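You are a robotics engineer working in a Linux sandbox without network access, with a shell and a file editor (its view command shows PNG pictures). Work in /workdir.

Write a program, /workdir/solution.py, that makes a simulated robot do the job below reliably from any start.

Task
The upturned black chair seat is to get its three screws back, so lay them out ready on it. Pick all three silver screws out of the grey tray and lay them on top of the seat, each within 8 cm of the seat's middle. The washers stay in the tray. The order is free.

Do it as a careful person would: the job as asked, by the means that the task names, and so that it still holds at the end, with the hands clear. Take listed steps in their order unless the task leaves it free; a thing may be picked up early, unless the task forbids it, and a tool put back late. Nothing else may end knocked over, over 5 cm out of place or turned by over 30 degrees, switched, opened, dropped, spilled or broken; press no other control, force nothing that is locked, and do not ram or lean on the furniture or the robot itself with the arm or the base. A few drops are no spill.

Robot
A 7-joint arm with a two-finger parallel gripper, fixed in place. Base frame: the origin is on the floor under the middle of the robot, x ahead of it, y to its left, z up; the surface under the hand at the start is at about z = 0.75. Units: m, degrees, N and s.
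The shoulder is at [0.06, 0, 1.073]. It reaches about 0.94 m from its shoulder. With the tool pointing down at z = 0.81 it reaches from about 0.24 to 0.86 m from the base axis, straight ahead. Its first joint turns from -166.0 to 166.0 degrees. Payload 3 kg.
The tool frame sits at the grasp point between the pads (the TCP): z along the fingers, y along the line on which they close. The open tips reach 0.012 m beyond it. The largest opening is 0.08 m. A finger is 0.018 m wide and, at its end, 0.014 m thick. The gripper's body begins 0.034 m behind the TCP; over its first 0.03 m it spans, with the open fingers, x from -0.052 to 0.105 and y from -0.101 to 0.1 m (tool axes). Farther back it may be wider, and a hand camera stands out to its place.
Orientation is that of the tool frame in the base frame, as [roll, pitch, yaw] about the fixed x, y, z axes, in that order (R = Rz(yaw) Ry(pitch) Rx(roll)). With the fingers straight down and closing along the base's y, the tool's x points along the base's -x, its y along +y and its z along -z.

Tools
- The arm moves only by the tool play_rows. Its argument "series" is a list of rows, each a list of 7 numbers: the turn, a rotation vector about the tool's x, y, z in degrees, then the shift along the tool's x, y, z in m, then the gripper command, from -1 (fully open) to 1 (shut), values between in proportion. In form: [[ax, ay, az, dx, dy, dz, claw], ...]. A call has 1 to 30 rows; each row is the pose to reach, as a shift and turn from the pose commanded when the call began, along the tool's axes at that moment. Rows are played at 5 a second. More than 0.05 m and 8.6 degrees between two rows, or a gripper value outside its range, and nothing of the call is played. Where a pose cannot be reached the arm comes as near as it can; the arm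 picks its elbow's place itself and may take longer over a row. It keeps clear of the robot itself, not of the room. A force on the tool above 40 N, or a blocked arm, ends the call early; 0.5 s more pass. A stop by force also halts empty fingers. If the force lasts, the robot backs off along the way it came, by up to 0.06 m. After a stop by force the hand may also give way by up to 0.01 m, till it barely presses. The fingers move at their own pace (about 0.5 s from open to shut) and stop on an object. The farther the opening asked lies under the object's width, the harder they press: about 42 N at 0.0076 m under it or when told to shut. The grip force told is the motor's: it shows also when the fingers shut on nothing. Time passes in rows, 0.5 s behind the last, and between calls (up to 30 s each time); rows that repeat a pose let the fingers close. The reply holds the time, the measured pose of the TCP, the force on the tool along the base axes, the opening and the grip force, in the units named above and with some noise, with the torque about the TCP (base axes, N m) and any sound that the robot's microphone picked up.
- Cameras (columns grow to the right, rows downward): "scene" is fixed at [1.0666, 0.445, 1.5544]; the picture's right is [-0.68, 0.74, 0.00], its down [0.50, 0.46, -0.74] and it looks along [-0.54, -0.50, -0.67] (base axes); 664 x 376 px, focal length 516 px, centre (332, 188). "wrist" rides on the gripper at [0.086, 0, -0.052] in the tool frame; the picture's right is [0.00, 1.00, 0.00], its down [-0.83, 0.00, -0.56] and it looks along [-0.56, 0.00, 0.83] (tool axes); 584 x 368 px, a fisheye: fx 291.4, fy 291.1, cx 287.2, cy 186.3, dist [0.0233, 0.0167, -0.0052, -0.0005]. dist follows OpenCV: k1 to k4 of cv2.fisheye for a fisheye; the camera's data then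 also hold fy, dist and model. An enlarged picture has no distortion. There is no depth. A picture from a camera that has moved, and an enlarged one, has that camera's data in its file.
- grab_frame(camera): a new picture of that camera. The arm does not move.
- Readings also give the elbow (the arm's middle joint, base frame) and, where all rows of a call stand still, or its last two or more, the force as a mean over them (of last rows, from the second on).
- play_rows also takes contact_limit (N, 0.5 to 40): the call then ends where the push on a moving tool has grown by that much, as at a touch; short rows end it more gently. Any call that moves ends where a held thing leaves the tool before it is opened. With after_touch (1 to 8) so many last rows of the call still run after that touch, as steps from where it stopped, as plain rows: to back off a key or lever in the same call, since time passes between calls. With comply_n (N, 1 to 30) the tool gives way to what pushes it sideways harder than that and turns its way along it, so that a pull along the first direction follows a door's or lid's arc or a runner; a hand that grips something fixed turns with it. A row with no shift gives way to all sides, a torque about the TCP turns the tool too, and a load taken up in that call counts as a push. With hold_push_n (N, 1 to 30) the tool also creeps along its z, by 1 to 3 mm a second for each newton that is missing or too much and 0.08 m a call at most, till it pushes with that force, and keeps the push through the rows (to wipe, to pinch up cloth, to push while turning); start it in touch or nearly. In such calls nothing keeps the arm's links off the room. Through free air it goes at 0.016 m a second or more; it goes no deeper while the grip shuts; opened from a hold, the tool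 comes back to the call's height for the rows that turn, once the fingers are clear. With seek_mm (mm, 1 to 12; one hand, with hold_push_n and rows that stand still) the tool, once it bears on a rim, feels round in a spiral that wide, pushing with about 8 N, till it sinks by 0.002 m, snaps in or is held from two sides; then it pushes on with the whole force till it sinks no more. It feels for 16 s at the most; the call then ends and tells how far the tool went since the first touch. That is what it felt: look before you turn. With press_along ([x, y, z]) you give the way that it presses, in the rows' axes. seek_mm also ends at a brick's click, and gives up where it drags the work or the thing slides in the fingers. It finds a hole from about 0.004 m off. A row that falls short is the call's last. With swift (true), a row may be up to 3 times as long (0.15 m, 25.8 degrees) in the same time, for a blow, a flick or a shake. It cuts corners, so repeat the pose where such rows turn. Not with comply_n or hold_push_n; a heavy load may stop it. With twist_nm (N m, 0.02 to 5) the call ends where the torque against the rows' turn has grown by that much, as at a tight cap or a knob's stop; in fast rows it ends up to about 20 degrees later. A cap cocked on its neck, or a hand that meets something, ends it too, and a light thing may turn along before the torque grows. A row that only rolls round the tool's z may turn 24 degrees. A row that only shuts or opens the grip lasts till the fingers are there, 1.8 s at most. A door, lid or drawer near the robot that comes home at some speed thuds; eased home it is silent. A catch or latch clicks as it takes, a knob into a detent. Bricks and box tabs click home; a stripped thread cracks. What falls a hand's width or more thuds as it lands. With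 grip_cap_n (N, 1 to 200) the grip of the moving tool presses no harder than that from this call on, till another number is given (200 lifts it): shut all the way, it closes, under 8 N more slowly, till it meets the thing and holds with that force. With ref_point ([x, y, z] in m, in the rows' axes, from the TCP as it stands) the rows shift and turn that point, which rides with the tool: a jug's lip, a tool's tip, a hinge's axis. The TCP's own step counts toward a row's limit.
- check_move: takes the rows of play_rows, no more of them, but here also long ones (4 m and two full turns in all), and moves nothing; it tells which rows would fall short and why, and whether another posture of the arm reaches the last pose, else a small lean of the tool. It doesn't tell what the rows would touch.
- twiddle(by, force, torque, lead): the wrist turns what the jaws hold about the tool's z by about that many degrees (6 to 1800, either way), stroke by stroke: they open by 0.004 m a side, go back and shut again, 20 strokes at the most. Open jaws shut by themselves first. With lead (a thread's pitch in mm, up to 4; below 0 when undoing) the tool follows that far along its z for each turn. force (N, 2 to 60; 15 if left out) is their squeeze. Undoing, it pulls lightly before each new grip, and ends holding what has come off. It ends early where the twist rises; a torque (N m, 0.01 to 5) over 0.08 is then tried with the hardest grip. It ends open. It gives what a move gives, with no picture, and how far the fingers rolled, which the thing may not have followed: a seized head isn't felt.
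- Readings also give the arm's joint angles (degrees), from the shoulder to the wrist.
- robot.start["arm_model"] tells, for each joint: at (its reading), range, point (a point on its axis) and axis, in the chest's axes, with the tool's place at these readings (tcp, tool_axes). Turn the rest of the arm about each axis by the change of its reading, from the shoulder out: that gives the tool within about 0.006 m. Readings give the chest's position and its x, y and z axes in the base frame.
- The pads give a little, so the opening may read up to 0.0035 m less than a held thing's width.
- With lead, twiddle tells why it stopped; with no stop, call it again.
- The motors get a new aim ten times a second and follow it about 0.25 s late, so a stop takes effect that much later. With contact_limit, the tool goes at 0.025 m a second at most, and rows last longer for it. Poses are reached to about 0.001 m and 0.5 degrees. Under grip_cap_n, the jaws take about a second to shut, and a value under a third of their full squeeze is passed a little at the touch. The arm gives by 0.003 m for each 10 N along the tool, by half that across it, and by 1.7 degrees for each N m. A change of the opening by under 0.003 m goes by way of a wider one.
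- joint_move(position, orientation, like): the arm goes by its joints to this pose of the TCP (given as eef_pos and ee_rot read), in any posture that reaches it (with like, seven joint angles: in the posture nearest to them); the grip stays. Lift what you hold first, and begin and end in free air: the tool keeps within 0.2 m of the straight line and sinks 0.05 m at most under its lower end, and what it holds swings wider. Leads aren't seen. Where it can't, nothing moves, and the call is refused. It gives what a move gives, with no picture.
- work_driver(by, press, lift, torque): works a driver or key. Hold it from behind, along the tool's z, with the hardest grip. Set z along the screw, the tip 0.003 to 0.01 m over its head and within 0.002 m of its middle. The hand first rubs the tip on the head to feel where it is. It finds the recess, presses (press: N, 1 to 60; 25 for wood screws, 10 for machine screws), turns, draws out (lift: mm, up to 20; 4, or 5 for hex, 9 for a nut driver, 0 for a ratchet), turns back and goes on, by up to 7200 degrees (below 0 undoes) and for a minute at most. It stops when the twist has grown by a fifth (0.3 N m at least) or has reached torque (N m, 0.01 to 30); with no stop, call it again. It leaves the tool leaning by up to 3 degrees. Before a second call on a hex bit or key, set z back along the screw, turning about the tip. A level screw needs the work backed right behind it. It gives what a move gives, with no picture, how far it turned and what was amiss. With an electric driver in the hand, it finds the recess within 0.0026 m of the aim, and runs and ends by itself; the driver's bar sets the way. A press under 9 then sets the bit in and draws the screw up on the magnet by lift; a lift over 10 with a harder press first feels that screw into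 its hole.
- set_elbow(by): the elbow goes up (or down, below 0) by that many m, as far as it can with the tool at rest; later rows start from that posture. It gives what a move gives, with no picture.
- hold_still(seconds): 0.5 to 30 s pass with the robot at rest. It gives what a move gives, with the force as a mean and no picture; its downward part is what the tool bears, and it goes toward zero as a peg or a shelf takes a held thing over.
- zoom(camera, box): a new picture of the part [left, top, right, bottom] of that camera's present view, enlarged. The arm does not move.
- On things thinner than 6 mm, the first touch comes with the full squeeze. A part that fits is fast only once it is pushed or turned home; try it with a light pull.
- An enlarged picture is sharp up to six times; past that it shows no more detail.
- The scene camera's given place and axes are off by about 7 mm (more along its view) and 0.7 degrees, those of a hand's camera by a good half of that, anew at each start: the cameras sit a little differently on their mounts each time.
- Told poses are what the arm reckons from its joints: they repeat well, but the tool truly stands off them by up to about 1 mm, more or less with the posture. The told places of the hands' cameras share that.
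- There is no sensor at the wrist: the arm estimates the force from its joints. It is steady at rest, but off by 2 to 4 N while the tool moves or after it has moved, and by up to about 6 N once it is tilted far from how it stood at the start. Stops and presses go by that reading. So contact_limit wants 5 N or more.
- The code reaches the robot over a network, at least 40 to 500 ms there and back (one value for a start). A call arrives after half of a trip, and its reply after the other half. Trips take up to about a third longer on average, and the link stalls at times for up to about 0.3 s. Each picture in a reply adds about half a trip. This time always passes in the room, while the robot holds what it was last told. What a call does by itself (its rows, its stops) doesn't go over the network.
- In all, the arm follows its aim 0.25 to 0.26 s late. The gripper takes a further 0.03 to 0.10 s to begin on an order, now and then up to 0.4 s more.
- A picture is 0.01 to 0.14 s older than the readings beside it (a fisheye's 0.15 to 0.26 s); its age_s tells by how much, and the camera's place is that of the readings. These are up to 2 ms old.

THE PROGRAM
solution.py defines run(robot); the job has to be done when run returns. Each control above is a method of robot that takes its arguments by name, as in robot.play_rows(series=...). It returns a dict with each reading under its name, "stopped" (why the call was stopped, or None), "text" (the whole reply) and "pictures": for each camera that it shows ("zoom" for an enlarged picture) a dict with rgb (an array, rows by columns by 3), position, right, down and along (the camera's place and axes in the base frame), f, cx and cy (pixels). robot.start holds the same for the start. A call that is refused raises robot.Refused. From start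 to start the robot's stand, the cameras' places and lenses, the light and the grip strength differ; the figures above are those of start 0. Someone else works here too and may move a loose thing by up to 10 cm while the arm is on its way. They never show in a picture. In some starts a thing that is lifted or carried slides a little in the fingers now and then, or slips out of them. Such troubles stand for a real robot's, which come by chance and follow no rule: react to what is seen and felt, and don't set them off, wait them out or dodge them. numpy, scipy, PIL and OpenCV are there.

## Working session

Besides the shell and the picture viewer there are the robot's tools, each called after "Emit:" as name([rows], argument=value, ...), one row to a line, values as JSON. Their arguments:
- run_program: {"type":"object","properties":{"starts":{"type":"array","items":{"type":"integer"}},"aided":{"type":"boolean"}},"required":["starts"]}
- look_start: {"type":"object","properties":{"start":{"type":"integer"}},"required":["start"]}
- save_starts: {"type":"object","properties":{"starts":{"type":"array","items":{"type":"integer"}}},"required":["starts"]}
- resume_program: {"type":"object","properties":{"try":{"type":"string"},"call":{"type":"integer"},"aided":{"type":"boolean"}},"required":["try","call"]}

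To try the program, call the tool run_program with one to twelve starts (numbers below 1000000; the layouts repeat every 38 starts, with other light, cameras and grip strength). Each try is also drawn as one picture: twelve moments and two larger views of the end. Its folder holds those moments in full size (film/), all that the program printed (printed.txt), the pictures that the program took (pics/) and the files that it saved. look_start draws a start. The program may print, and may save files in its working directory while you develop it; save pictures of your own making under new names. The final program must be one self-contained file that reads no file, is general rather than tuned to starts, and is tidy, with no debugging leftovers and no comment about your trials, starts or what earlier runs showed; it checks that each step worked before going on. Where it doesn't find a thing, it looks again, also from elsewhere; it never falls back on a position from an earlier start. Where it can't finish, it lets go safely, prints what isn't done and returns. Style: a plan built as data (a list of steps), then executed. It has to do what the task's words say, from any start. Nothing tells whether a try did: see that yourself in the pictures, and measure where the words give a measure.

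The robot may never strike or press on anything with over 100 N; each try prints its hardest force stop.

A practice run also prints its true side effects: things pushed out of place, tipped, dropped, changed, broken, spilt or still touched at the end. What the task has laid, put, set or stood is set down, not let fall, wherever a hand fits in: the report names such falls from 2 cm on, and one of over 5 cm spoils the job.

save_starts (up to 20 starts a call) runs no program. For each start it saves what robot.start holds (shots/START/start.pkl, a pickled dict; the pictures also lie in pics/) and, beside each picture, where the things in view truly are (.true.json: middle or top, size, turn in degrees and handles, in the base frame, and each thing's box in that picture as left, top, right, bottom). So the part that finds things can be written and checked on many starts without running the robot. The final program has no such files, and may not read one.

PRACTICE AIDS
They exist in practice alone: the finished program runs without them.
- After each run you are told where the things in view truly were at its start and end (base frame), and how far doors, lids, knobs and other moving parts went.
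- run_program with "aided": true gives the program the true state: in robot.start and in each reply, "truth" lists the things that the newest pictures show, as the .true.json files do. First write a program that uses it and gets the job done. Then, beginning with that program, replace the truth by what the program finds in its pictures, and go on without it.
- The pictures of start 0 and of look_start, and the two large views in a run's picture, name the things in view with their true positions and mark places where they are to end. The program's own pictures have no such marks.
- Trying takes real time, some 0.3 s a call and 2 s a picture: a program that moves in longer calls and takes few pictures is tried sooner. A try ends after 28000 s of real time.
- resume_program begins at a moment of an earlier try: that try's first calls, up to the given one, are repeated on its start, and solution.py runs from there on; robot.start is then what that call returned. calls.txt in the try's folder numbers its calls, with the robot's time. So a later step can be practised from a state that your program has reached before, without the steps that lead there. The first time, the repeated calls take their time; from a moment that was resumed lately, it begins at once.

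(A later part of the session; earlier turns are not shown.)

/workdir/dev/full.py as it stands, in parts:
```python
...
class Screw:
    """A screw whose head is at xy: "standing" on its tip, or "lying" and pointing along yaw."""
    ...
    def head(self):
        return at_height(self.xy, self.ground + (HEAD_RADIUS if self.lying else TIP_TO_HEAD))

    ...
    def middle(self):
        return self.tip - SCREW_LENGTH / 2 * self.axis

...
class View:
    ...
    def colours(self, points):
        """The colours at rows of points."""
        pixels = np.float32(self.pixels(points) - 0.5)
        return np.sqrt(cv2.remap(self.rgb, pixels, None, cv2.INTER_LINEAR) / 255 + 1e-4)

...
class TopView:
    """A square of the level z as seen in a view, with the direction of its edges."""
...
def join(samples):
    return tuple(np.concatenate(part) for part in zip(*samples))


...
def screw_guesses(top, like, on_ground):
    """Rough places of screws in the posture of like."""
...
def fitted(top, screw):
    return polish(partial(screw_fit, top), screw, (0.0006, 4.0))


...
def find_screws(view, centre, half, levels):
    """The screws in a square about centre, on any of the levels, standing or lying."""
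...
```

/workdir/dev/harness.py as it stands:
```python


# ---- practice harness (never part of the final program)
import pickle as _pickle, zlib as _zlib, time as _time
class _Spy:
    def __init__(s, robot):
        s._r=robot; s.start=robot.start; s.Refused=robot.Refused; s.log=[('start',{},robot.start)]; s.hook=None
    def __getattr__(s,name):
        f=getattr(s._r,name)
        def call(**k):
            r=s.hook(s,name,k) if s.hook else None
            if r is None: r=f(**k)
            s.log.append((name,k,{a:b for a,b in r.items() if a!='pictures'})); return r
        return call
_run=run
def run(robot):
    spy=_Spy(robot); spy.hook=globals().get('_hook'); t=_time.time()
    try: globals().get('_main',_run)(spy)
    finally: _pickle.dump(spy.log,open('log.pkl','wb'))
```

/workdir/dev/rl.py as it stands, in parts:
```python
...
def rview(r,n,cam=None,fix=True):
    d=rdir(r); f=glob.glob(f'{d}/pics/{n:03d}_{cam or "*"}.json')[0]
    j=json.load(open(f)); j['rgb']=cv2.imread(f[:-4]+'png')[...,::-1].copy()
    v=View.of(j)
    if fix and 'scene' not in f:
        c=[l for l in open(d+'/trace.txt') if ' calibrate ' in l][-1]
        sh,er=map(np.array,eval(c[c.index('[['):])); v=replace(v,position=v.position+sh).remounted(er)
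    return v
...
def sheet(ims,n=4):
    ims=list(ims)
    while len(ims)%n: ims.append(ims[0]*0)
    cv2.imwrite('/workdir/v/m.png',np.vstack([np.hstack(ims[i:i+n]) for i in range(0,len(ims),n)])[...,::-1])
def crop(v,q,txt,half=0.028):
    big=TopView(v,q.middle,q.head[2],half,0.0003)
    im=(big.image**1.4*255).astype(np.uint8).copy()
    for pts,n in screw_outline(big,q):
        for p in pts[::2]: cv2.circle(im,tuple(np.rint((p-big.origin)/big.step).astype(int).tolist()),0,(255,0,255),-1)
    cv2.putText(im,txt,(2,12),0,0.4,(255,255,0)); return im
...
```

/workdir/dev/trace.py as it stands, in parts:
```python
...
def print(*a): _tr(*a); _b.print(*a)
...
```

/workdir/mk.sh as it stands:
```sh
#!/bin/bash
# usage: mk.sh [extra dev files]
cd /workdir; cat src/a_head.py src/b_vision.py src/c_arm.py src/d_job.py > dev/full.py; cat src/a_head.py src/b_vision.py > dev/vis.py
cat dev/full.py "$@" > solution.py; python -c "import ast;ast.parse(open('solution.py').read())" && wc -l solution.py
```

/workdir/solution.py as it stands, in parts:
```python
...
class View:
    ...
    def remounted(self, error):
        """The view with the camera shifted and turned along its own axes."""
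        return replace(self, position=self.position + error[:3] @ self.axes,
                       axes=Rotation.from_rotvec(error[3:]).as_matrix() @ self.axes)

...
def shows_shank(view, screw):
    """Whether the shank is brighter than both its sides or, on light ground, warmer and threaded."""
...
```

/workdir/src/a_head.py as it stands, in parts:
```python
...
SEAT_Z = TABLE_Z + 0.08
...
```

Emit:
run_program(starts=[1001,1002,1003,1004,1005,1006,1007,1008,1009,1010,1011,1012])

```text
start 1001: the program ran to its end; ended at 213 s after 98 calls; force stops 0; side effects: none; picture: runs/022_start1001/film.png
truly, at the start (base frame, m): screw middle [0.425, 0.305, 0.775], turned -90.0 degrees; chair seat centre top [0.793, -0.033, 0.83], turned -90.0 degrees; screw middle [0.445, 0.305, 0.775], turned -90.0 degrees; screw middle [0.465, 0.295, 0.775], turned -90.0 degrees; washer middle [0.408, 0.296, 0.763], turned -30.0 degrees; screw tray middle [0.45, 0.3, 0.77], turned -90.0 degrees; washer middle [0.476, 0.303, 0.763], turned -70.0 degrees; washer middle [0.493, 0.289, 0.763], turned -50.0 degrees; cross-head screwdriver middle [0.616, 0.35, 0.764], turned -95.0 degrees
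truly, at the end (base frame, m): screw middle [0.771, -0.02, 0.834], turned -107.0 degrees; chair seat centre top [0.793, -0.033, 0.83], turned -90.0 degrees; screw middle [0.774, -0.055, 0.834], turned -92.0 degrees; screw middle [0.773, 0.017, 0.834], turned -97.0 degrees; chair seat middle [0.778, -0.018, 0.79], turned -90.0 degrees; flat screwdriver middle [0.768, -0.292, 0.764], turned 6.0 degrees; washer middle [0.767, 0.267, 0.751], turned -90.0 degrees
truly, parts that move: rocking housing turns from 0 (shut) to 12 (open) degrees: -0 at the start, -0 to -0 on the way, -0 at the end; tension knob turns from 0 (shut) to 2160 (open) degrees: 720 at the start, 720 to 720 on the way, 720 at the end
3 screws lie on the seat, 3.9, 0.9, 3.3 cm from its middle.

start 1002: the program ran to its end; ended at 181 s after 98 calls; force stops 0; side effects: none; picture: runs/022_start1002/film.png
truly, at the start (base frame, m): screw middle [0.475, 0.355, 0.775], turned -90.0 degrees; chair seat centre top [0.843, 0.017, 0.83], turned -90.0 degrees; screw middle [0.495, 0.355, 0.775], turned -90.0 degrees; screw middle [0.515, 0.345, 0.775], turned -90.0 degrees; washer middle [0.458, 0.346, 0.763], turned -30.0 degrees; screw tray middle [0.5, 0.35, 0.77], turned -90.0 degrees; washer middle [0.543, 0.339, 0.763], turned -50.0 degrees; washer middle [0.526, 0.353, 0.763], turned -70.0 degrees
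truly, at the end (base frame, m): screw middle [0.822, 0.025, 0.834], turned -90.0 degrees; chair seat centre top [0.843, 0.017, 0.83], turned -90.0 degrees; screw middle [0.822, -0.008, 0.834], turned -93.0 degrees; screw middle [0.823, 0.065, 0.834], turned -87.0 degrees; chair seat middle [0.828, 0.032, 0.79], turned -90.0 degrees; flat screwdriver middle [0.818, -0.242, 0.764], turned 6.0 degrees
truly, parts that move: rocking housing turns from 0 (shut) to 12 (open) degrees: -0 at the start, -0 to -0 on the way, -0 at the end; tension knob turns from 0 (shut) to 2160 (open) degrees: 720 at the start, 720 to 720 on the way, 720 at the end
3 screws lie on the seat, 4.0, 0.9, 3.4 cm from its middle.

start 1003: the program ran to its end; ended at 184 s after 98 calls; force stops 0; side effects: none; picture: runs/022_start1003/film.png
truly, at the start (base frame, m): screw middle [0.475, 0.305, 0.775], turned -90.0 degrees; chair seat centre top [0.843, -0.033, 0.83], turned -90.0 degrees; screw middle [0.495, 0.305, 0.775], turned -90.0 degrees; screw middle [0.515, 0.295, 0.775], turned -90.0 degrees; washer middle [0.458, 0.296, 0.763], turned -30.0 degrees; screw tray middle [0.5, 0.3, 0.77], turned -90.0 degrees; washer middle [0.526, 0.303, 0.763], turned -70.0 degrees; washer middle [0.543, 0.289, 0.763], turned -50.0 degrees
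truly, at the end (base frame, m): screw middle [0.822, -0.058, 0.834], turned -94.0 degrees; chair seat centre top [0.843, -0.033, 0.83], turned -90.0 degrees; screw middle [0.823, -0.02, 0.834], turned -96.0 degrees; screw middle [0.822, 0.014, 0.834], turned -96.0 degrees; chair seat middle [0.828, -0.018, 0.79], turned -90.0 degrees; flat screwdriver middle [0.818, -0.292, 0.764], turned 6.0 degrees
truly, parts that move: rocking housing turns from 0 (shut) to 12 (open) degrees: -0 at the start, -0 to -0 on the way, -0 at the end; tension knob turns from 0 (shut) to 2160 (open) degrees: 720 at the start, 720 to 720 on the way, 720 at the end
3 screws lie on the seat, 4.2, 0.7, 3.1 cm from its middle.

start 1004: the program ran to its end; ended at 209 s after 98 calls; force stops 0; side effects: none; picture: runs/022_start1004/film.png
truly, at the start (base frame, m): screw middle [0.425, 0.305, 0.775], turned -90.0 degrees; chair seat centre top [0.793, -0.033, 0.83], turned -90.0 degrees; screw middle [0.445, 0.305, 0.775], turned -90.0 degrees; screw middle [0.465, 0.295, 0.775], turned -90.0 degrees; washer middle [0.493, 0.289, 0.763], turned -50.0 degrees; screw tray middle [0.45, 0.3, 0.77], turned -90.0 degrees; washer middle [0.476, 0.303, 0.763], turned -70.0 degrees; washer middle [0.408, 0.296, 0.763], turned -30.0 degrees; chair seat middle [0.778, -0.018, 0.79], turned -90.0 degrees
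truly, at the end (base frame, m): screw middle [0.773, -0.022, 0.834], turned -89.0 degrees; chair seat centre top [0.793, -0.033, 0.83], turned -90.0 degrees; screw middle [0.772, -0.055, 0.834], turned -91.0 degrees; screw middle [0.773, 0.018, 0.834], turned -84.0 degrees; chair seat middle [0.778, -0.018, 0.79], turned -90.0 degrees; flat screwdriver middle [0.768, -0.292, 0.764], turned 6.0 degrees; washer middle [0.767, 0.267, 0.751], turned -90.0 degrees
truly, parts that move: rocking housing turns from 0 (shut) to 12 (open) degrees: -0 at the start, -0 to -0 on the way, -0 at the end; tension knob turns from 0 (shut) to 2160 (open) degrees: 720 at the start, 720 to 720 on the way, 720 at the end
3 screws lie on the seat, 4.0, 1.1, 3.4 cm from its middle.

start 1005: the program ran to its end; ended at 182 s after 98 calls; force stops 0; side effects: none; picture: runs/022_start1005/film.png
truly, at the start (base frame, m): screw middle [0.475, 0.355, 0.775], turned -90.0 degrees; chair seat centre top [0.843, 0.017, 0.83], turned -90.0 degrees; screw middle [0.495, 0.355, 0.775], turned -90.0 degrees; screw middle [0.515, 0.345, 0.775], turned -90.0 degrees; washer middle [0.458, 0.346, 0.763], turned -30.0 degrees; screw tray middle [0.5, 0.35, 0.77], turned -90.0 degrees; washer middle [0.526, 0.353, 0.763], turned -70.0 degrees; washer middle [0.543, 0.339, 0.763], turned -50.0 degrees; cross-head screwdriver middle [0.666, 0.4, 0.764], turned -95.0 degrees
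truly, at the end (base frame, m): screw middle [0.822, 0.029, 0.834], turned -89.0 degrees; chair seat centre top [0.843, 0.017, 0.83], turned -90.0 degrees; screw middle [0.821, -0.006, 0.834], turned -92.0 degrees; screw middle [0.821, 0.067, 0.834], turned -92.0 degrees; chair seat middle [0.828, 0.032, 0.79], turned -90.0 degrees; flat screwdriver middle [0.818, -0.242, 0.764], turned 6.0 degrees; washer middle [0.817, 0.316, 0.751], turned -90.0 degrees
truly, parts that move: rocking housing turns from 0 (shut) to 12 (open) degrees: -0 at the start, -0 to -0 on the way, -0 at the end; tension knob turns from 0 (shut) to 2160 (open) degrees: 720 at the start, 720 to 720 on the way, 720 at the end
3 screws lie on the seat, 4.1, 0.7, 3.4 cm from its middle.

start 1006: the program ran to its end; ended at 179 s after 98 calls; force stops 0; side effects: none; picture: runs/022_start1006/film.png
truly, at the start (base frame, m): screw middle [0.475, 0.305, 0.775], turned -90.0 degrees; chair seat centre top [0.843, -0.033, 0.83], turned -90.0 degrees; screw middle [0.495, 0.305, 0.775], turned -90.0 degrees; screw middle [0.515, 0.295, 0.775], turned -90.0 degrees; screw tray middle [0.5, 0.3, 0.77], turned -90.0 degrees; washer middle [0.458, 0.296, 0.763], turned -30.0 degrees; washer middle [0.526, 0.303, 0.763], turned -70.0 degrees; washer middle [0.543, 0.289, 0.763], turned -50.0 degrees; cross-head screwdriver middle [0.666, 0.35, 0.764], turned -95.0 degrees
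truly, at the end (base frame, m): screw middle [0.823, -0.023, 0.834], turned -100.0 degrees; chair seat centre top [0.843, -0.033, 0.83], turned -90.0 degrees; screw middle [0.823, -0.055, 0.834], turned -90.0 degrees; screw middle [0.822, 0.013, 0.834], turned -96.0 degrees; chair seat middle [0.828, -0.018, 0.79], turned -90.0 degrees; flat screwdriver middle [0.818, -0.292, 0.764], turned 6.0 degrees; washer middle [0.817, 0.266, 0.751], turned -90.0 degrees
truly, parts that move: rocking housing turns from 0 (shut) to 12 (open) degrees: -0 at the start, -0 to -0 on the way, -0 at the end; tension knob turns from 0 (shut) to 2160 (open) degrees: 720 at the start, 720 to 720 on the way, 720 at the end
3 screws lie on the seat, 4.0, 0.9, 3.0 cm from its middle.

start 1007: the program ran to its end; ended at 194 s after 98 calls; force stops 0; side effects: none; picture: runs/022_start1007/film.png
truly, at the start (base frame, m): screw middle [0.425, 0.305, 0.775], turned -90.0 degrees; chair seat centre top [0.793, -0.033, 0.83], turned -90.0 degrees; screw middle [0.445, 0.305, 0.775], turned -90.0 degrees; screw middle [0.465, 0.295, 0.775], turned -90.0 degrees; washer middle [0.408, 0.296, 0.763], turned -30.0 degrees; screw tray middle [0.45, 0.3, 0.77], turned -90.0 degrees; washer middle [0.476, 0.303, 0.763], turned -70.0 degrees; washer middle [0.493, 0.289, 0.763], turned -50.0 degrees; cross-head screwdriver middle [0.616, 0.35, 0.764], turned -95.0 degrees
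truly, at the end (base frame, m): screw middle [0.772, -0.022, 0.834], turned -96.0 degrees; chair seat centre top [0.793, -0.033, 0.83], turned -90.0 degrees; screw middle [0.772, -0.056, 0.834], turned -89.0 degrees; screw middle [0.771, 0.014, 0.834], turned -91.0 degrees; chair seat middle [0.778, -0.018, 0.79], turned -90.0 degrees; flat screwdriver middle [0.768, -0.292, 0.764], turned 6.0 degrees
truly, parts that move: rocking housing turns from 0 (shut) to 12 (open) degrees: -0 at the start, -0 to -0 on the way, -0 at the end; tension knob turns from 0 (shut) to 2160 (open) degrees: 720 at the start, 720 to 720 on the way, 720 at the end
3 screws lie on the seat, 3.9, 0.5, 3.3 cm from its middle.

start 1008: the program ran to its end; ended at 226 s after 98 calls; force stops 0; side effects: none; picture: runs/022_start1008/film.png
truly, at the start (base frame, m): screw middle [0.475, 0.355, 0.775], turned -90.0 degrees; chair seat centre top [0.843, 0.017, 0.83], turned -90.0 degrees; screw middle [0.495, 0.355, 0.775], turned -90.0 degrees; screw middle [0.515, 0.345, 0.775], turned -90.0 degrees; washer middle [0.458, 0.346, 0.763], turned -30.0 degrees; screw tray middle [0.5, 0.35, 0.77], turned -90.0 degrees; washer middle [0.526, 0.353, 0.763], turned -70.0 degrees; washer middle [0.543, 0.339, 0.763], turned -50.0 degrees; cross-head screwdriver middle [0.666, 0.4, 0.764], turned -95.0 degrees
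truly, at the end (base frame, m): screw middle [0.823, 0.026, 0.834], turned -103.0 degrees; chair seat centre top [0.843, 0.017, 0.83], turned -90.0 degrees; screw middle [0.824, -0.006, 0.834], turned -88.0 degrees; screw middle [0.822, 0.064, 0.834], turned -94.0 degrees; chair seat middle [0.828, 0.032, 0.79], turned -90.0 degrees; flat screwdriver middle [0.818, -0.242, 0.764], turned 6.0 degrees; washer middle [0.817, 0.317, 0.751], turned -90.0 degrees
truly, parts that move: rocking housing turns from 0 (shut) to 12 (open) degrees: -0 at the start, -0 to -0 on the way, -0 at the end; tension knob turns from 0 (shut) to 2160 (open) degrees: 720 at the start, 720 to 720 on the way, 720 at the end
3 screws lie on the seat, 4.0, 0.8, 3.3 cm from its middle.

start 1009: the program ran to its end; ended at 203 s after 98 calls; force stops 0; side effects: none; picture: runs/022_start1009/film.png
truly, at the start (base frame, m): screw middle [0.475, 0.305, 0.775], turned -90.0 degrees; chair seat centre top [0.843, -0.033, 0.83], turned -90.0 degrees; screw middle [0.495, 0.305, 0.775], turned -90.0 degrees; screw middle [0.515, 0.295, 0.775], turned -90.0 degrees; flat screwdriver middle [0.818, -0.292, 0.764], turned 6.0 degrees
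truly, at the end (base frame, m): screw middle [0.824, -0.021, 0.834], turned -94.0 degrees; chair seat centre top [0.843, -0.033, 0.83], turned -90.0 degrees; screw middle [0.823, -0.056, 0.834], turned -90.0 degrees; screw middle [0.822, 0.013, 0.834], turned -92.0 degrees; chair seat middle [0.828, -0.018, 0.79], turned -90.0 degrees; flat screwdriver middle [0.818, -0.292, 0.764], turned 6.0 degrees; washer middle [0.817, 0.267, 0.751], turned -90.0 degrees
truly, parts that move: rocking housing turns from 0 (shut) to 12 (open) degrees: -0 at the start, -0 to -0 on the way, -0 at the end; tension knob turns from 0 (shut) to 2160 (open) degrees: 720 at the start, 720 to 720 on the way, 720 at the end
3 screws lie on the seat, 4.0, 0.6, 3.1 cm from its middle.

start 1010: the program ran to its end; ended at 216 s after 110 calls; force stops 0; side effects: none; picture: runs/022_start1010/film.png
truly, at the start (base frame, m): screw middle [0.475, 0.355, 0.775], turned -90.0 degrees; chair seat centre top [0.843, 0.017, 0.83], turned -90.0 degrees; screw middle [0.495, 0.355, 0.775], turned -90.0 degrees; screw middle [0.515, 0.345, 0.775], turned -90.0 degrees; washer middle [0.458, 0.346, 0.763], turned -30.0 degrees; screw tray middle [0.5, 0.35, 0.77], turned -90.0 degrees; washer middle [0.543, 0.339, 0.763], turned -50.0 degrees; washer middle [0.526, 0.353, 0.763], turned -70.0 degrees; chair seat middle [0.828, 0.032, 0.79], turned -90.0 degrees
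truly, at the end (base frame, m): screw middle [0.82, 0.029, 0.834], turned -101.0 degrees; chair seat centre top [0.843, 0.017, 0.83], turned -90.0 degrees; screw middle [0.823, -0.004, 0.834], turned -91.0 degrees; screw middle [0.822, 0.068, 0.834], turned -81.0 degrees; chair seat middle [0.828, 0.032, 0.79], turned -90.0 degrees; flat screwdriver middle [0.818, -0.242, 0.764], turned 6.0 degrees; washer middle [0.817, 0.317, 0.751], turned -90.0 degrees
truly, parts that move: rocking housing turns from 0 (shut) to 12 (open) degrees: -0 at the start, -0 to -0 on the way, -0 at the end; tension knob turns from 0 (shut) to 2160 (open) degrees: 720 at the start, 720 to 720 on the way, 720 at the end
3 screws lie on the seat, 3.9, 0.8, 3.5 cm from its middle.

start 1011: the program ran to its end; ended at 202 s after 98 calls; force stops 0; side effects: none; picture: runs/022_start1011/film.png
truly, at the start (base frame, m): screw middle [0.475, 0.305, 0.775], turned -90.0 degrees; chair seat centre top [0.843, -0.033, 0.83], turned -90.0 degrees; screw middle [0.495, 0.305, 0.775], turned -90.0 degrees; screw middle [0.515, 0.295, 0.775], turned -90.0 degrees
truly, at the end (base frame, m): screw middle [0.823, 0.016, 0.834], turned -92.0 degrees; chair seat centre top [0.843, -0.033, 0.83], turned -90.0 degrees; screw middle [0.823, -0.054, 0.834], turned -89.0 degrees; screw middle [0.823, -0.021, 0.834], turned -87.0 degrees; chair seat middle [0.828, -0.018, 0.79], turned -90.0 degrees; flat screwdriver middle [0.818, -0.292, 0.764], turned 6.0 degrees
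truly, parts that move: rocking housing turns from 0 (shut) to 12 (open) degrees: -0 at the start, -0 to -0 on the way, -0 at the end; tension knob turns from 0 (shut) to 2160 (open) degrees: 720 at the start, 720 to 720 on the way, 720 at the end
3 screws lie on the seat, 4.0, 0.8, 3.1 cm from its middle.

start 1012: the program ran to its end; ended at 186 s after 98 calls; force stops 0; side effects: none; picture: runs/022_start1012/film.png
truly, at the start (base frame, m): screw middle [0.475, 0.355, 0.775], turned -90.0 degrees; chair seat centre top [0.843, 0.017, 0.83], turned -90.0 degrees; screw middle [0.495, 0.355, 0.775], turned -90.0 degrees; screw middle [0.515, 0.345, 0.775], turned -90.0 degrees; washer middle [0.458, 0.346, 0.763], turned -30.0 degrees; screw tray middle [0.5, 0.35, 0.77], turned -90.0 degrees
truly, at the end (base frame, m): screw middle [0.822, 0.028, 0.834], turned -91.0 degrees; chair seat centre top [0.843, 0.017, 0.83], turned -90.0 degrees; screw middle [0.823, -0.008, 0.834], turned -93.0 degrees; screw middle [0.822, 0.063, 0.834], turned -92.0 degrees; chair seat middle [0.828, 0.032, 0.79], turned -90.0 degrees; flat screwdriver middle [0.818, -0.242, 0.764], turned 6.0 degrees; washer middle [0.817, 0.316, 0.751], turned -90.0 degrees
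truly, parts that move: rocking housing turns from 0 (shut) to 12 (open) degrees: -0 at the start, -0 to -0 on the way, -0 at the end; tension knob turns from 0 (shut) to 2160 (open) degrees: 720 at the start, 720 to 720 on the way, 720 at the end
3 screws lie on the seat, 4.1, 0.7, 3.0 cm from its middle.
```

```bash
cd /workdir && python - <<'E'
import re
def seq(r): return [l.rstrip()[:60] for l in open(f'runs/{r}/calls.txt')]
a=seq('022_start1010'); b=seq('022_start1012')
print(a[:3])
k=lambda l: re.search(r'(play_rows|zoom|grab_frame|check_move)',l)
f=lambda s:''.join({'play_rows':'p','zoom':'Z','grab_frame':'G','check_move':'c'}[k(l).group(1)] for l in s if k(l))
print(f(a)); print(f(b))
import cv2
im=cv2.imread('runs/022_start1010/film.png'); print(im.shape); s=1100/im.shape[1]; cv2.imwrite('v/m.png',cv2.resize(im,None,fx=s,fy=s,interpolation=cv2.INTER_AREA))
E
```

```text
['1 0.1 s grab_frame', '2 5.6 s play_rows', '3 5.9 s grab_frame']
GpGpGpGpGGcpZcppZppppppcpGpppppGGcpZcpZcpZcppZppppppcpGpppppGGcpZcpZcpZcppZppppppcpGpppppGGcpZcpZcpZpGGcpZcpZp
GpGpGpGpGGcpZcppZppppppcpGpppppGGcpZcpZcppZppppppcpGpppppGGcpZcpZcppZppppppcpGpppppGGcpZcpZpGGcpZp
(1000, 1280, 3)
```

View /workdir/v/m.png

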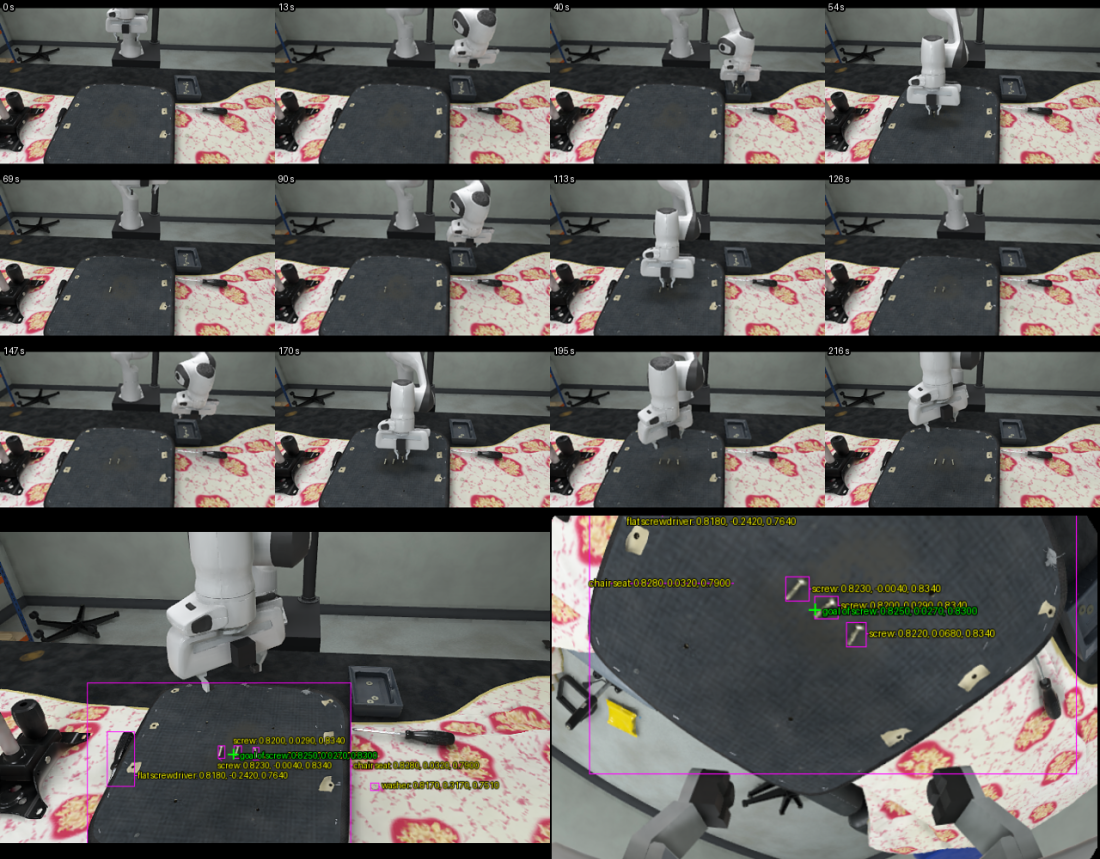

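```bash
cd /workdir/dev && python - <<'E'
from rl import *
r='022_start1010'
ns=sorted(int(f.split('/')[-1].split('_')[0]) for f in glob.glob(f'/workdir/runs/{r}/pics/*_zoom.json')); print(ns)
ims=[]
for n in ns[-2:]:
    v=rview(r,n,'zoom',fix=False); c=np.array([0.828,0.032])
    sc=find_screws(v,c,0.09,[(SEAT_Z,lambda p:np.ones(p.shape[:-1],bool))])
    print(n,[(np.round(s.middle[:2],3).tolist(),round(s.score,2)) for s in sc])
    like=Screw(c,0.,'lying',SEAT_Z); top=TopView(v,c,like.head[2],0.09,0.0005,blur=1.3)
    for g in screw_guesses(top,like,lambda p:np.ones(p.shape[:-1],bool))[:6]:
        s=fitted(top,g)
        across=np.cross(s.axis,s.middle-v.position); across/=np.linalg.norm(across)
        line=s.tip-np.linspace(0.003,0.018,60)[:,None]*s.axis
        shank,*sides=(v.colours(line+(a+np.linspace(-0.001,0.001,5))[:,None,None]*across).mean(axis=0) for a in (0,-0.0048,0.0048))
        steps=np.median(shank,axis=0)-np.median(sides,axis=1); sh=shank.mean(axis=1)
        print('   ',np.round(s.middle[:2],3),round(s.score,2),'bright',round(steps.mean(axis=1).min(),3),'warm',round((steps[:,1]-steps[:,2]).min(),3),'ripple',round(np.median(abs(sh-ndimage.gaussian_filter1d(sh,3,mode='nearest'))),4))
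    t=TopView(v,c,0.835,0.06,0.0003); ims.append((t.image**2*255).astype(np.uint8)[::-1])
sheet(ims,2)
E
```

```text
[15, 20, 44, 48, 52, 57, 81, 85, 88, 93, 115, 118, 122, 128, 131]
128 [([0.824, 0.001], np.float64(0.65)), ([0.821, 0.034], np.float64(0.64)), ([0.822, 0.074], np.float64(0.59))]
    [0.821 0.034] 0.64 bright 0.33 warm 0.041 ripple 0.0056
    [0.824 0.001] 0.65 bright 0.295 warm 0.055 ripple 0.0089
    [0.817 0.004] 0.5 bright -0.397 warm -0.035 ripple 0.0042
    [0.816 0.073] 0.52 bright 0.358 warm 0.046 ripple 0.0064
    [0.822 0.074] 0.59 bright 0.35 warm 0.048 ripple 0.0049
    [0.821 0.073] 0.47 bright 0.306 warm 0.044 ripple 0.0127
131 [([0.819, -0.001], np.float64(0.86)), ([0.816, 0.033], np.float64(0.84)), ([0.818, 0.073], np.float64(0.71))]
    [ 0.819 -0.001] 0.86 bright 0.335 warm 0.064 ripple 0.0093
    [0.816 0.033] 0.84 bright 0.34 warm 0.058 ripple 0.0167
    [0.818 0.073] 0.7 bright 0.361 warm 0.051 ripple 0.0053
    [0.812 0.07 ] 0.54 bright 0.333 warm 0.054 ripple 0.0117
    [ 0.814 -0.001] 0.56 bright 0.348 warm 0.065 ripple 0.0088
    [0.818 0.071] 0.34 bright -0.044 warm 0.013 ripple 0.0058
```

View /workdir/v/m.png

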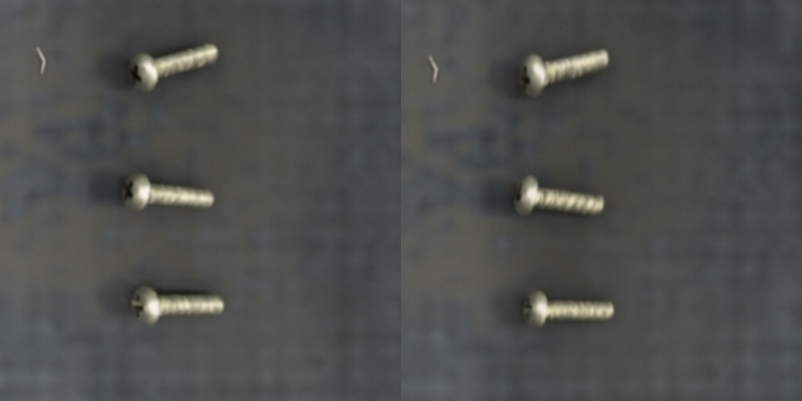

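```bash
cd /workdir && ./mk.sh dev/trace.py dev/harness.py
```

```text
1267 solution.py
```

Emit:
run_program(starts=[1010], aided=true)

```text
start 1010: the program ran to its end; ended at 197 s after 101 calls; force stops 0; side effects: none; picture: runs/023_start1010/film.png
truly, at the start (base frame, m): screw middle [0.475, 0.355, 0.775], turned -90.0 degrees; chair seat centre top [0.843, 0.017, 0.83], turned -90.0 degrees; screw middle [0.495, 0.355, 0.775], turned -90.0 degrees; screw middle [0.515, 0.345, 0.775], turned -90.0 degrees; washer middle [0.458, 0.346, 0.763], turned -30.0 degrees; screw tray middle [0.5, 0.35, 0.77], turned -90.0 degrees; washer middle [0.543, 0.339, 0.763], turned -50.0 degrees; washer middle [0.526, 0.353, 0.763], turned -70.0 degrees; chair seat middle [0.828, 0.032, 0.79], turned -90.0 degrees
truly, at the end (base frame, m): screw middle [0.822, 0.066, 0.834], turned -87.0 degrees; chair seat centre top [0.843, 0.017, 0.83], turned -90.0 degrees; screw middle [0.822, -0.004, 0.834], turned -98.0 degrees; screw middle [0.821, 0.031, 0.834], turned -90.0 degrees; chair seat middle [0.828, 0.032, 0.79], turned -90.0 degrees; flat screwdriver middle [0.818, -0.242, 0.764], turned 6.0 degrees; washer middle [0.817, 0.317, 0.751], turned -90.0 degrees
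truly, parts that move: rocking housing turns from 0 (shut) to 12 (open) degrees: -0 at the start, -0 to -0 on the way, -0 at the end; tension knob turns from 0 (shut) to 2160 (open) degrees: 720 at the start, 720 to 720 on the way, 720 at the end
3 screws lie on the seat, 3.9, 0.5, 3.2 cm from its middle.
```

```bash
cd /workdir && ./mk.sh && cmp solution.py dev/final_v1.py && cd dev && grep -E "calibrate|inspect" ../runs/023_start1010/trace.txt | cut -c1-200; python - <<'E'
from rl import *
c_=[l for l in open('/workdir/runs/023_start1010/trace.txt') if ' calibrate ' in l][-1]
sh,er=map(np.array,eval(c_[c_.index('[['):]))
r='022_start1010'
for n in (44,128):
    v=rview(r,n,'zoom',fix=False); v=replace(v,position=v.position+sh).remounted(er); c=np.array([0.828,0.033])
    ok=lambda p:np.ones(p.shape[:-1],bool)
    sc=find_screws(v,c,0.09,[(SEAT_Z,ok)])
    print(n,[(s.posture,np.round(s.middle[:2],3).tolist(),round(float(s.score),2)) for s in sc])
    like=Screw(c,0.,'lying',SEAT_Z); top=TopView(v,c,like.head[2],0.09,0.0005,blur=1.3)
    for g in screw_guesses(top,like,ok)[:7]:
        s=fitted(top,g); print('   ',np.round(g.xy,4),g.yaw,'->',np.round(s.xy,4),round(s.yaw),round(s.score,2),shows_shank(v,s))
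E
```

```text
1223 solution.py
[7 calibrate 0s tcp [0.547 0.355 0.94 ] w 0.0800] [[0.00118, 0.00097, 0.0], [-0.00466, -0.00015, 0.00172, 0.0006, 5e-05, -0.00247]]
[36 inspect 1s tcp [0.826 0.037 0.955] w 0.0800] [('ly', [0.822, -0.003], 0.64)]
[62 inspect 1s tcp [0.826 0.036 0.954] w 0.0796] [('ly', [0.823, 0.033], 0.63), ('ly', [0.821, -0.003], 0.4)]
[91 inspect 3s tcp [0.827 0.036 0.955] w 0.0800] [('ly', [0.823, 0.068], 0.82), ('ly', [0.823, -0.002], 0.78), ('ly', [0.822, 0.033], 0.75)]
[100 inspect 2s tcp [0.827 0.037 0.955] w 0.0800] [('ly', [0.824, -0.002], 0.66), ('ly', [0.824, 0.033], 0.65), ('ly', [0.824, 0.068], 0.6)]
44 []
    [ 8.145e-01 -5.000e-04] 10 -> [ 8.142e-01 -4.000e-04] 6 0.61 False
    [ 0.808 -0.001] 10 -> [ 0.8082 -0.0009] 4 0.55 False
    [ 0.832 -0.005] 150 -> [ 0.8319 -0.0047] 154 0.36 False
    [0.7615 0.105 ] 20 -> [0.7612 0.1062] 18 0.21 False
    [ 0.793 -0.051] 90 -> [ 0.7931 -0.0506] 91 0.26 False
128 [('lying', [0.823, 0.03], 0.65), ('lying', [0.824, 0.071], 0.59)]
    [0.813 0.032] 350 -> [0.813  0.0322] 347 0.65 True
    [0.8075 0.0665] 10 -> [0.8077 0.0664] 11 0.53 True
    [0.8145 0.    ] 10 -> [ 8.145e-01 -1.000e-04] 5 0.58 False
    [0.814 0.069] 10 -> [0.8142 0.0688] 10 0.59 True
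    [ 0.808 -0.001] 10 -> [ 8.083e-01 -8.000e-04] 7 0.51 False
    [0.8325 0.0705] 180 -> [0.8325 0.0701] 189 0.47 True
    [0.805 0.031] 0 -> [0.8054 0.0311] -6 0.49 True
```

```bash
cd /workdir/dev && python - <<'E'
from rl import *
c_=[l for l in open('/workdir/runs/023_start1010/trace.txt') if ' calibrate ' in l][-1]
sh,er=map(np.array,eval(c_[c_.index('[['):]))
r='022_start1010'; ims=[]
for n in (44,128):
    v=rview(r,n,'zoom',fix=False); v=replace(v,position=v.position+sh).remounted(er); c=np.array([0.828,0.033])
    like=Screw(c,0.,'lying',SEAT_Z); top=TopView(v,c,like.head[2],0.09,0.0005,blur=1.3)
    for xy,yaw in (((0.8145,0.0),10),((0.8135,-0.0025),0)):
        s=fitted(top,replace(like,xy=np.array(xy),yaw=yaw))
        across=np.cross(s.axis,s.middle-v.position); across/=np.linalg.norm(across)
        line=s.tip-np.linspace(0.003,0.018,60)[:,None]*s.axis
        shank,*sides=(v.colours(line+(a+np.linspace(-0.001,0.001,5))[:,None,None]*across).mean(axis=0) for a in (0,-0.0048,0.0048))
        steps=np.median(shank,axis=0)-np.median(sides,axis=1)
        print(n,np.round(s.xy,4),round(s.yaw),round(s.score,2),np.round(steps.mean(axis=1),3),np.round(steps[:,1]-steps[:,2],3))
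        ims.append(cv2.resize(crop(v,s,f'{n} {s.score:.2f}',half=0.02),(260,260),interpolation=cv2.INTER_NEAREST))
sheet(ims,4)
E
```

```text
44 [ 8.142e-01 -3.000e-04] 5 0.61 [-0.379 -0.088] [-0.037  0.018]
44 [ 0.8142 -0.0035] 0 0.62 [0.304 0.425] [0.057 0.047]
128 [ 8.145e-01 -1.000e-04] 5 0.58 [-0.367 -0.087] [-0.034  0.018]
128 [ 0.8146 -0.0033] 0 0.65 [0.293 0.42 ] [0.057 0.049]
```

View /workdir/v/m.png

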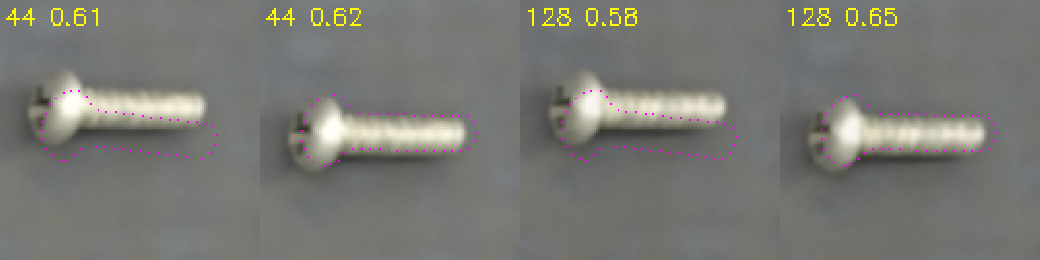

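```bash
cd /workdir && cmp solution.py dev/final_v1.py && wc -l solution.py && grep -n "def screw_guesses" -A45 solution.py
```

```text
1223 solution.py
382:def screw_guesses(top, like, on_ground):
383-    """Rough places of screws in the posture of like."""
384-    yaws = range(0, 360, 10) if like.lying else [0]
385-    maps = []
386-    for yaw in yaws:
387-        shank, head = screw_outline(top, replace(like, yaw=yaw))
388-        scores = [top.fit_everywhere(points - like.xy, normals)
389-                  for points, normals in ([head, shank] if like.lying else [head])]
390-        maps.append(np.min(scores, axis=0))
391-    best, scores = np.argmax(maps, axis=0), np.max(maps, axis=0) * on_ground(top.grid)
392-    return [replace(like, xy=top.grid[cell], yaw=yaws[best[cell]])
393-            for cell in top.peaks(scores, 0.25, 0.004, 14)]
394-
395-
396-def shows_recess(view, screw):
397-    """Whether the top of the head has a cross in it, which a washer or a hole has not."""
398-    rings = np.array([circle(radius, 32) for radius in (0.0018, 0.0024, 0.003)])
399-    shades = view.colours(at_height(screw.xy + rings, screw.ground + SCREW_LENGTH - 0.0005)).mean(axis=(0, 2))
400-    return abs(np.fft.rfft(shades)[4]) / shades.sum() > CROSS_CONTRAST
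401-
402-
403-def shows_shank(view, screw):
404-    """Whether the shank is brighter than both its sides or, on light ground, warmer and threaded."""
405-    across = np.cross(screw.axis, screw.middle - view.position)
406-    across /= np.linalg.norm(across)
407-    line = screw.tip - np.linspace(0.003, 0.018, 60)[:, None] * screw.axis
408-    shank, *sides = (view.colours(line + (aside + np.linspace(-0.001, 0.001, 5))[:, None, None] * across).mean(axis=0)
409-                     for aside in (0, -0.0048, 0.0048))
410-    steps = np.median(shank, axis=0) - np.median(sides, axis=1)
411-    shades = shank.mean(axis=1)
412-    ripple = np.median(abs(shades - ndimage.gaussian_filter1d(shades, 3, mode="nearest")))
413-    return (steps.mean(axis=1).min() > SHANK_BRIGHTNESS
414-            or ((steps[:, 1] - steps[:, 2]).min() > SHANK_WARMTH and ripple > THREAD_CONTRAST))
415-
416-
417-def fitted(top, screw):
418-    return polish(partial(screw_fit, top), screw, (0.0006, 4.0))
419-
420-
421-def same_picture_part(view, a, b):
422-    spines = [view.cast(screw.spine, a.ground) for screw in (a, b)]
423-    close = plan_distance(spines[0][:, None], spines[1]) < 0.005
424-    return max(close.any(axis=0).mean(), close.any(axis=1).mean()) > 0.5
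425-
426-
427-def find_screws(view, centre, half, levels):
```

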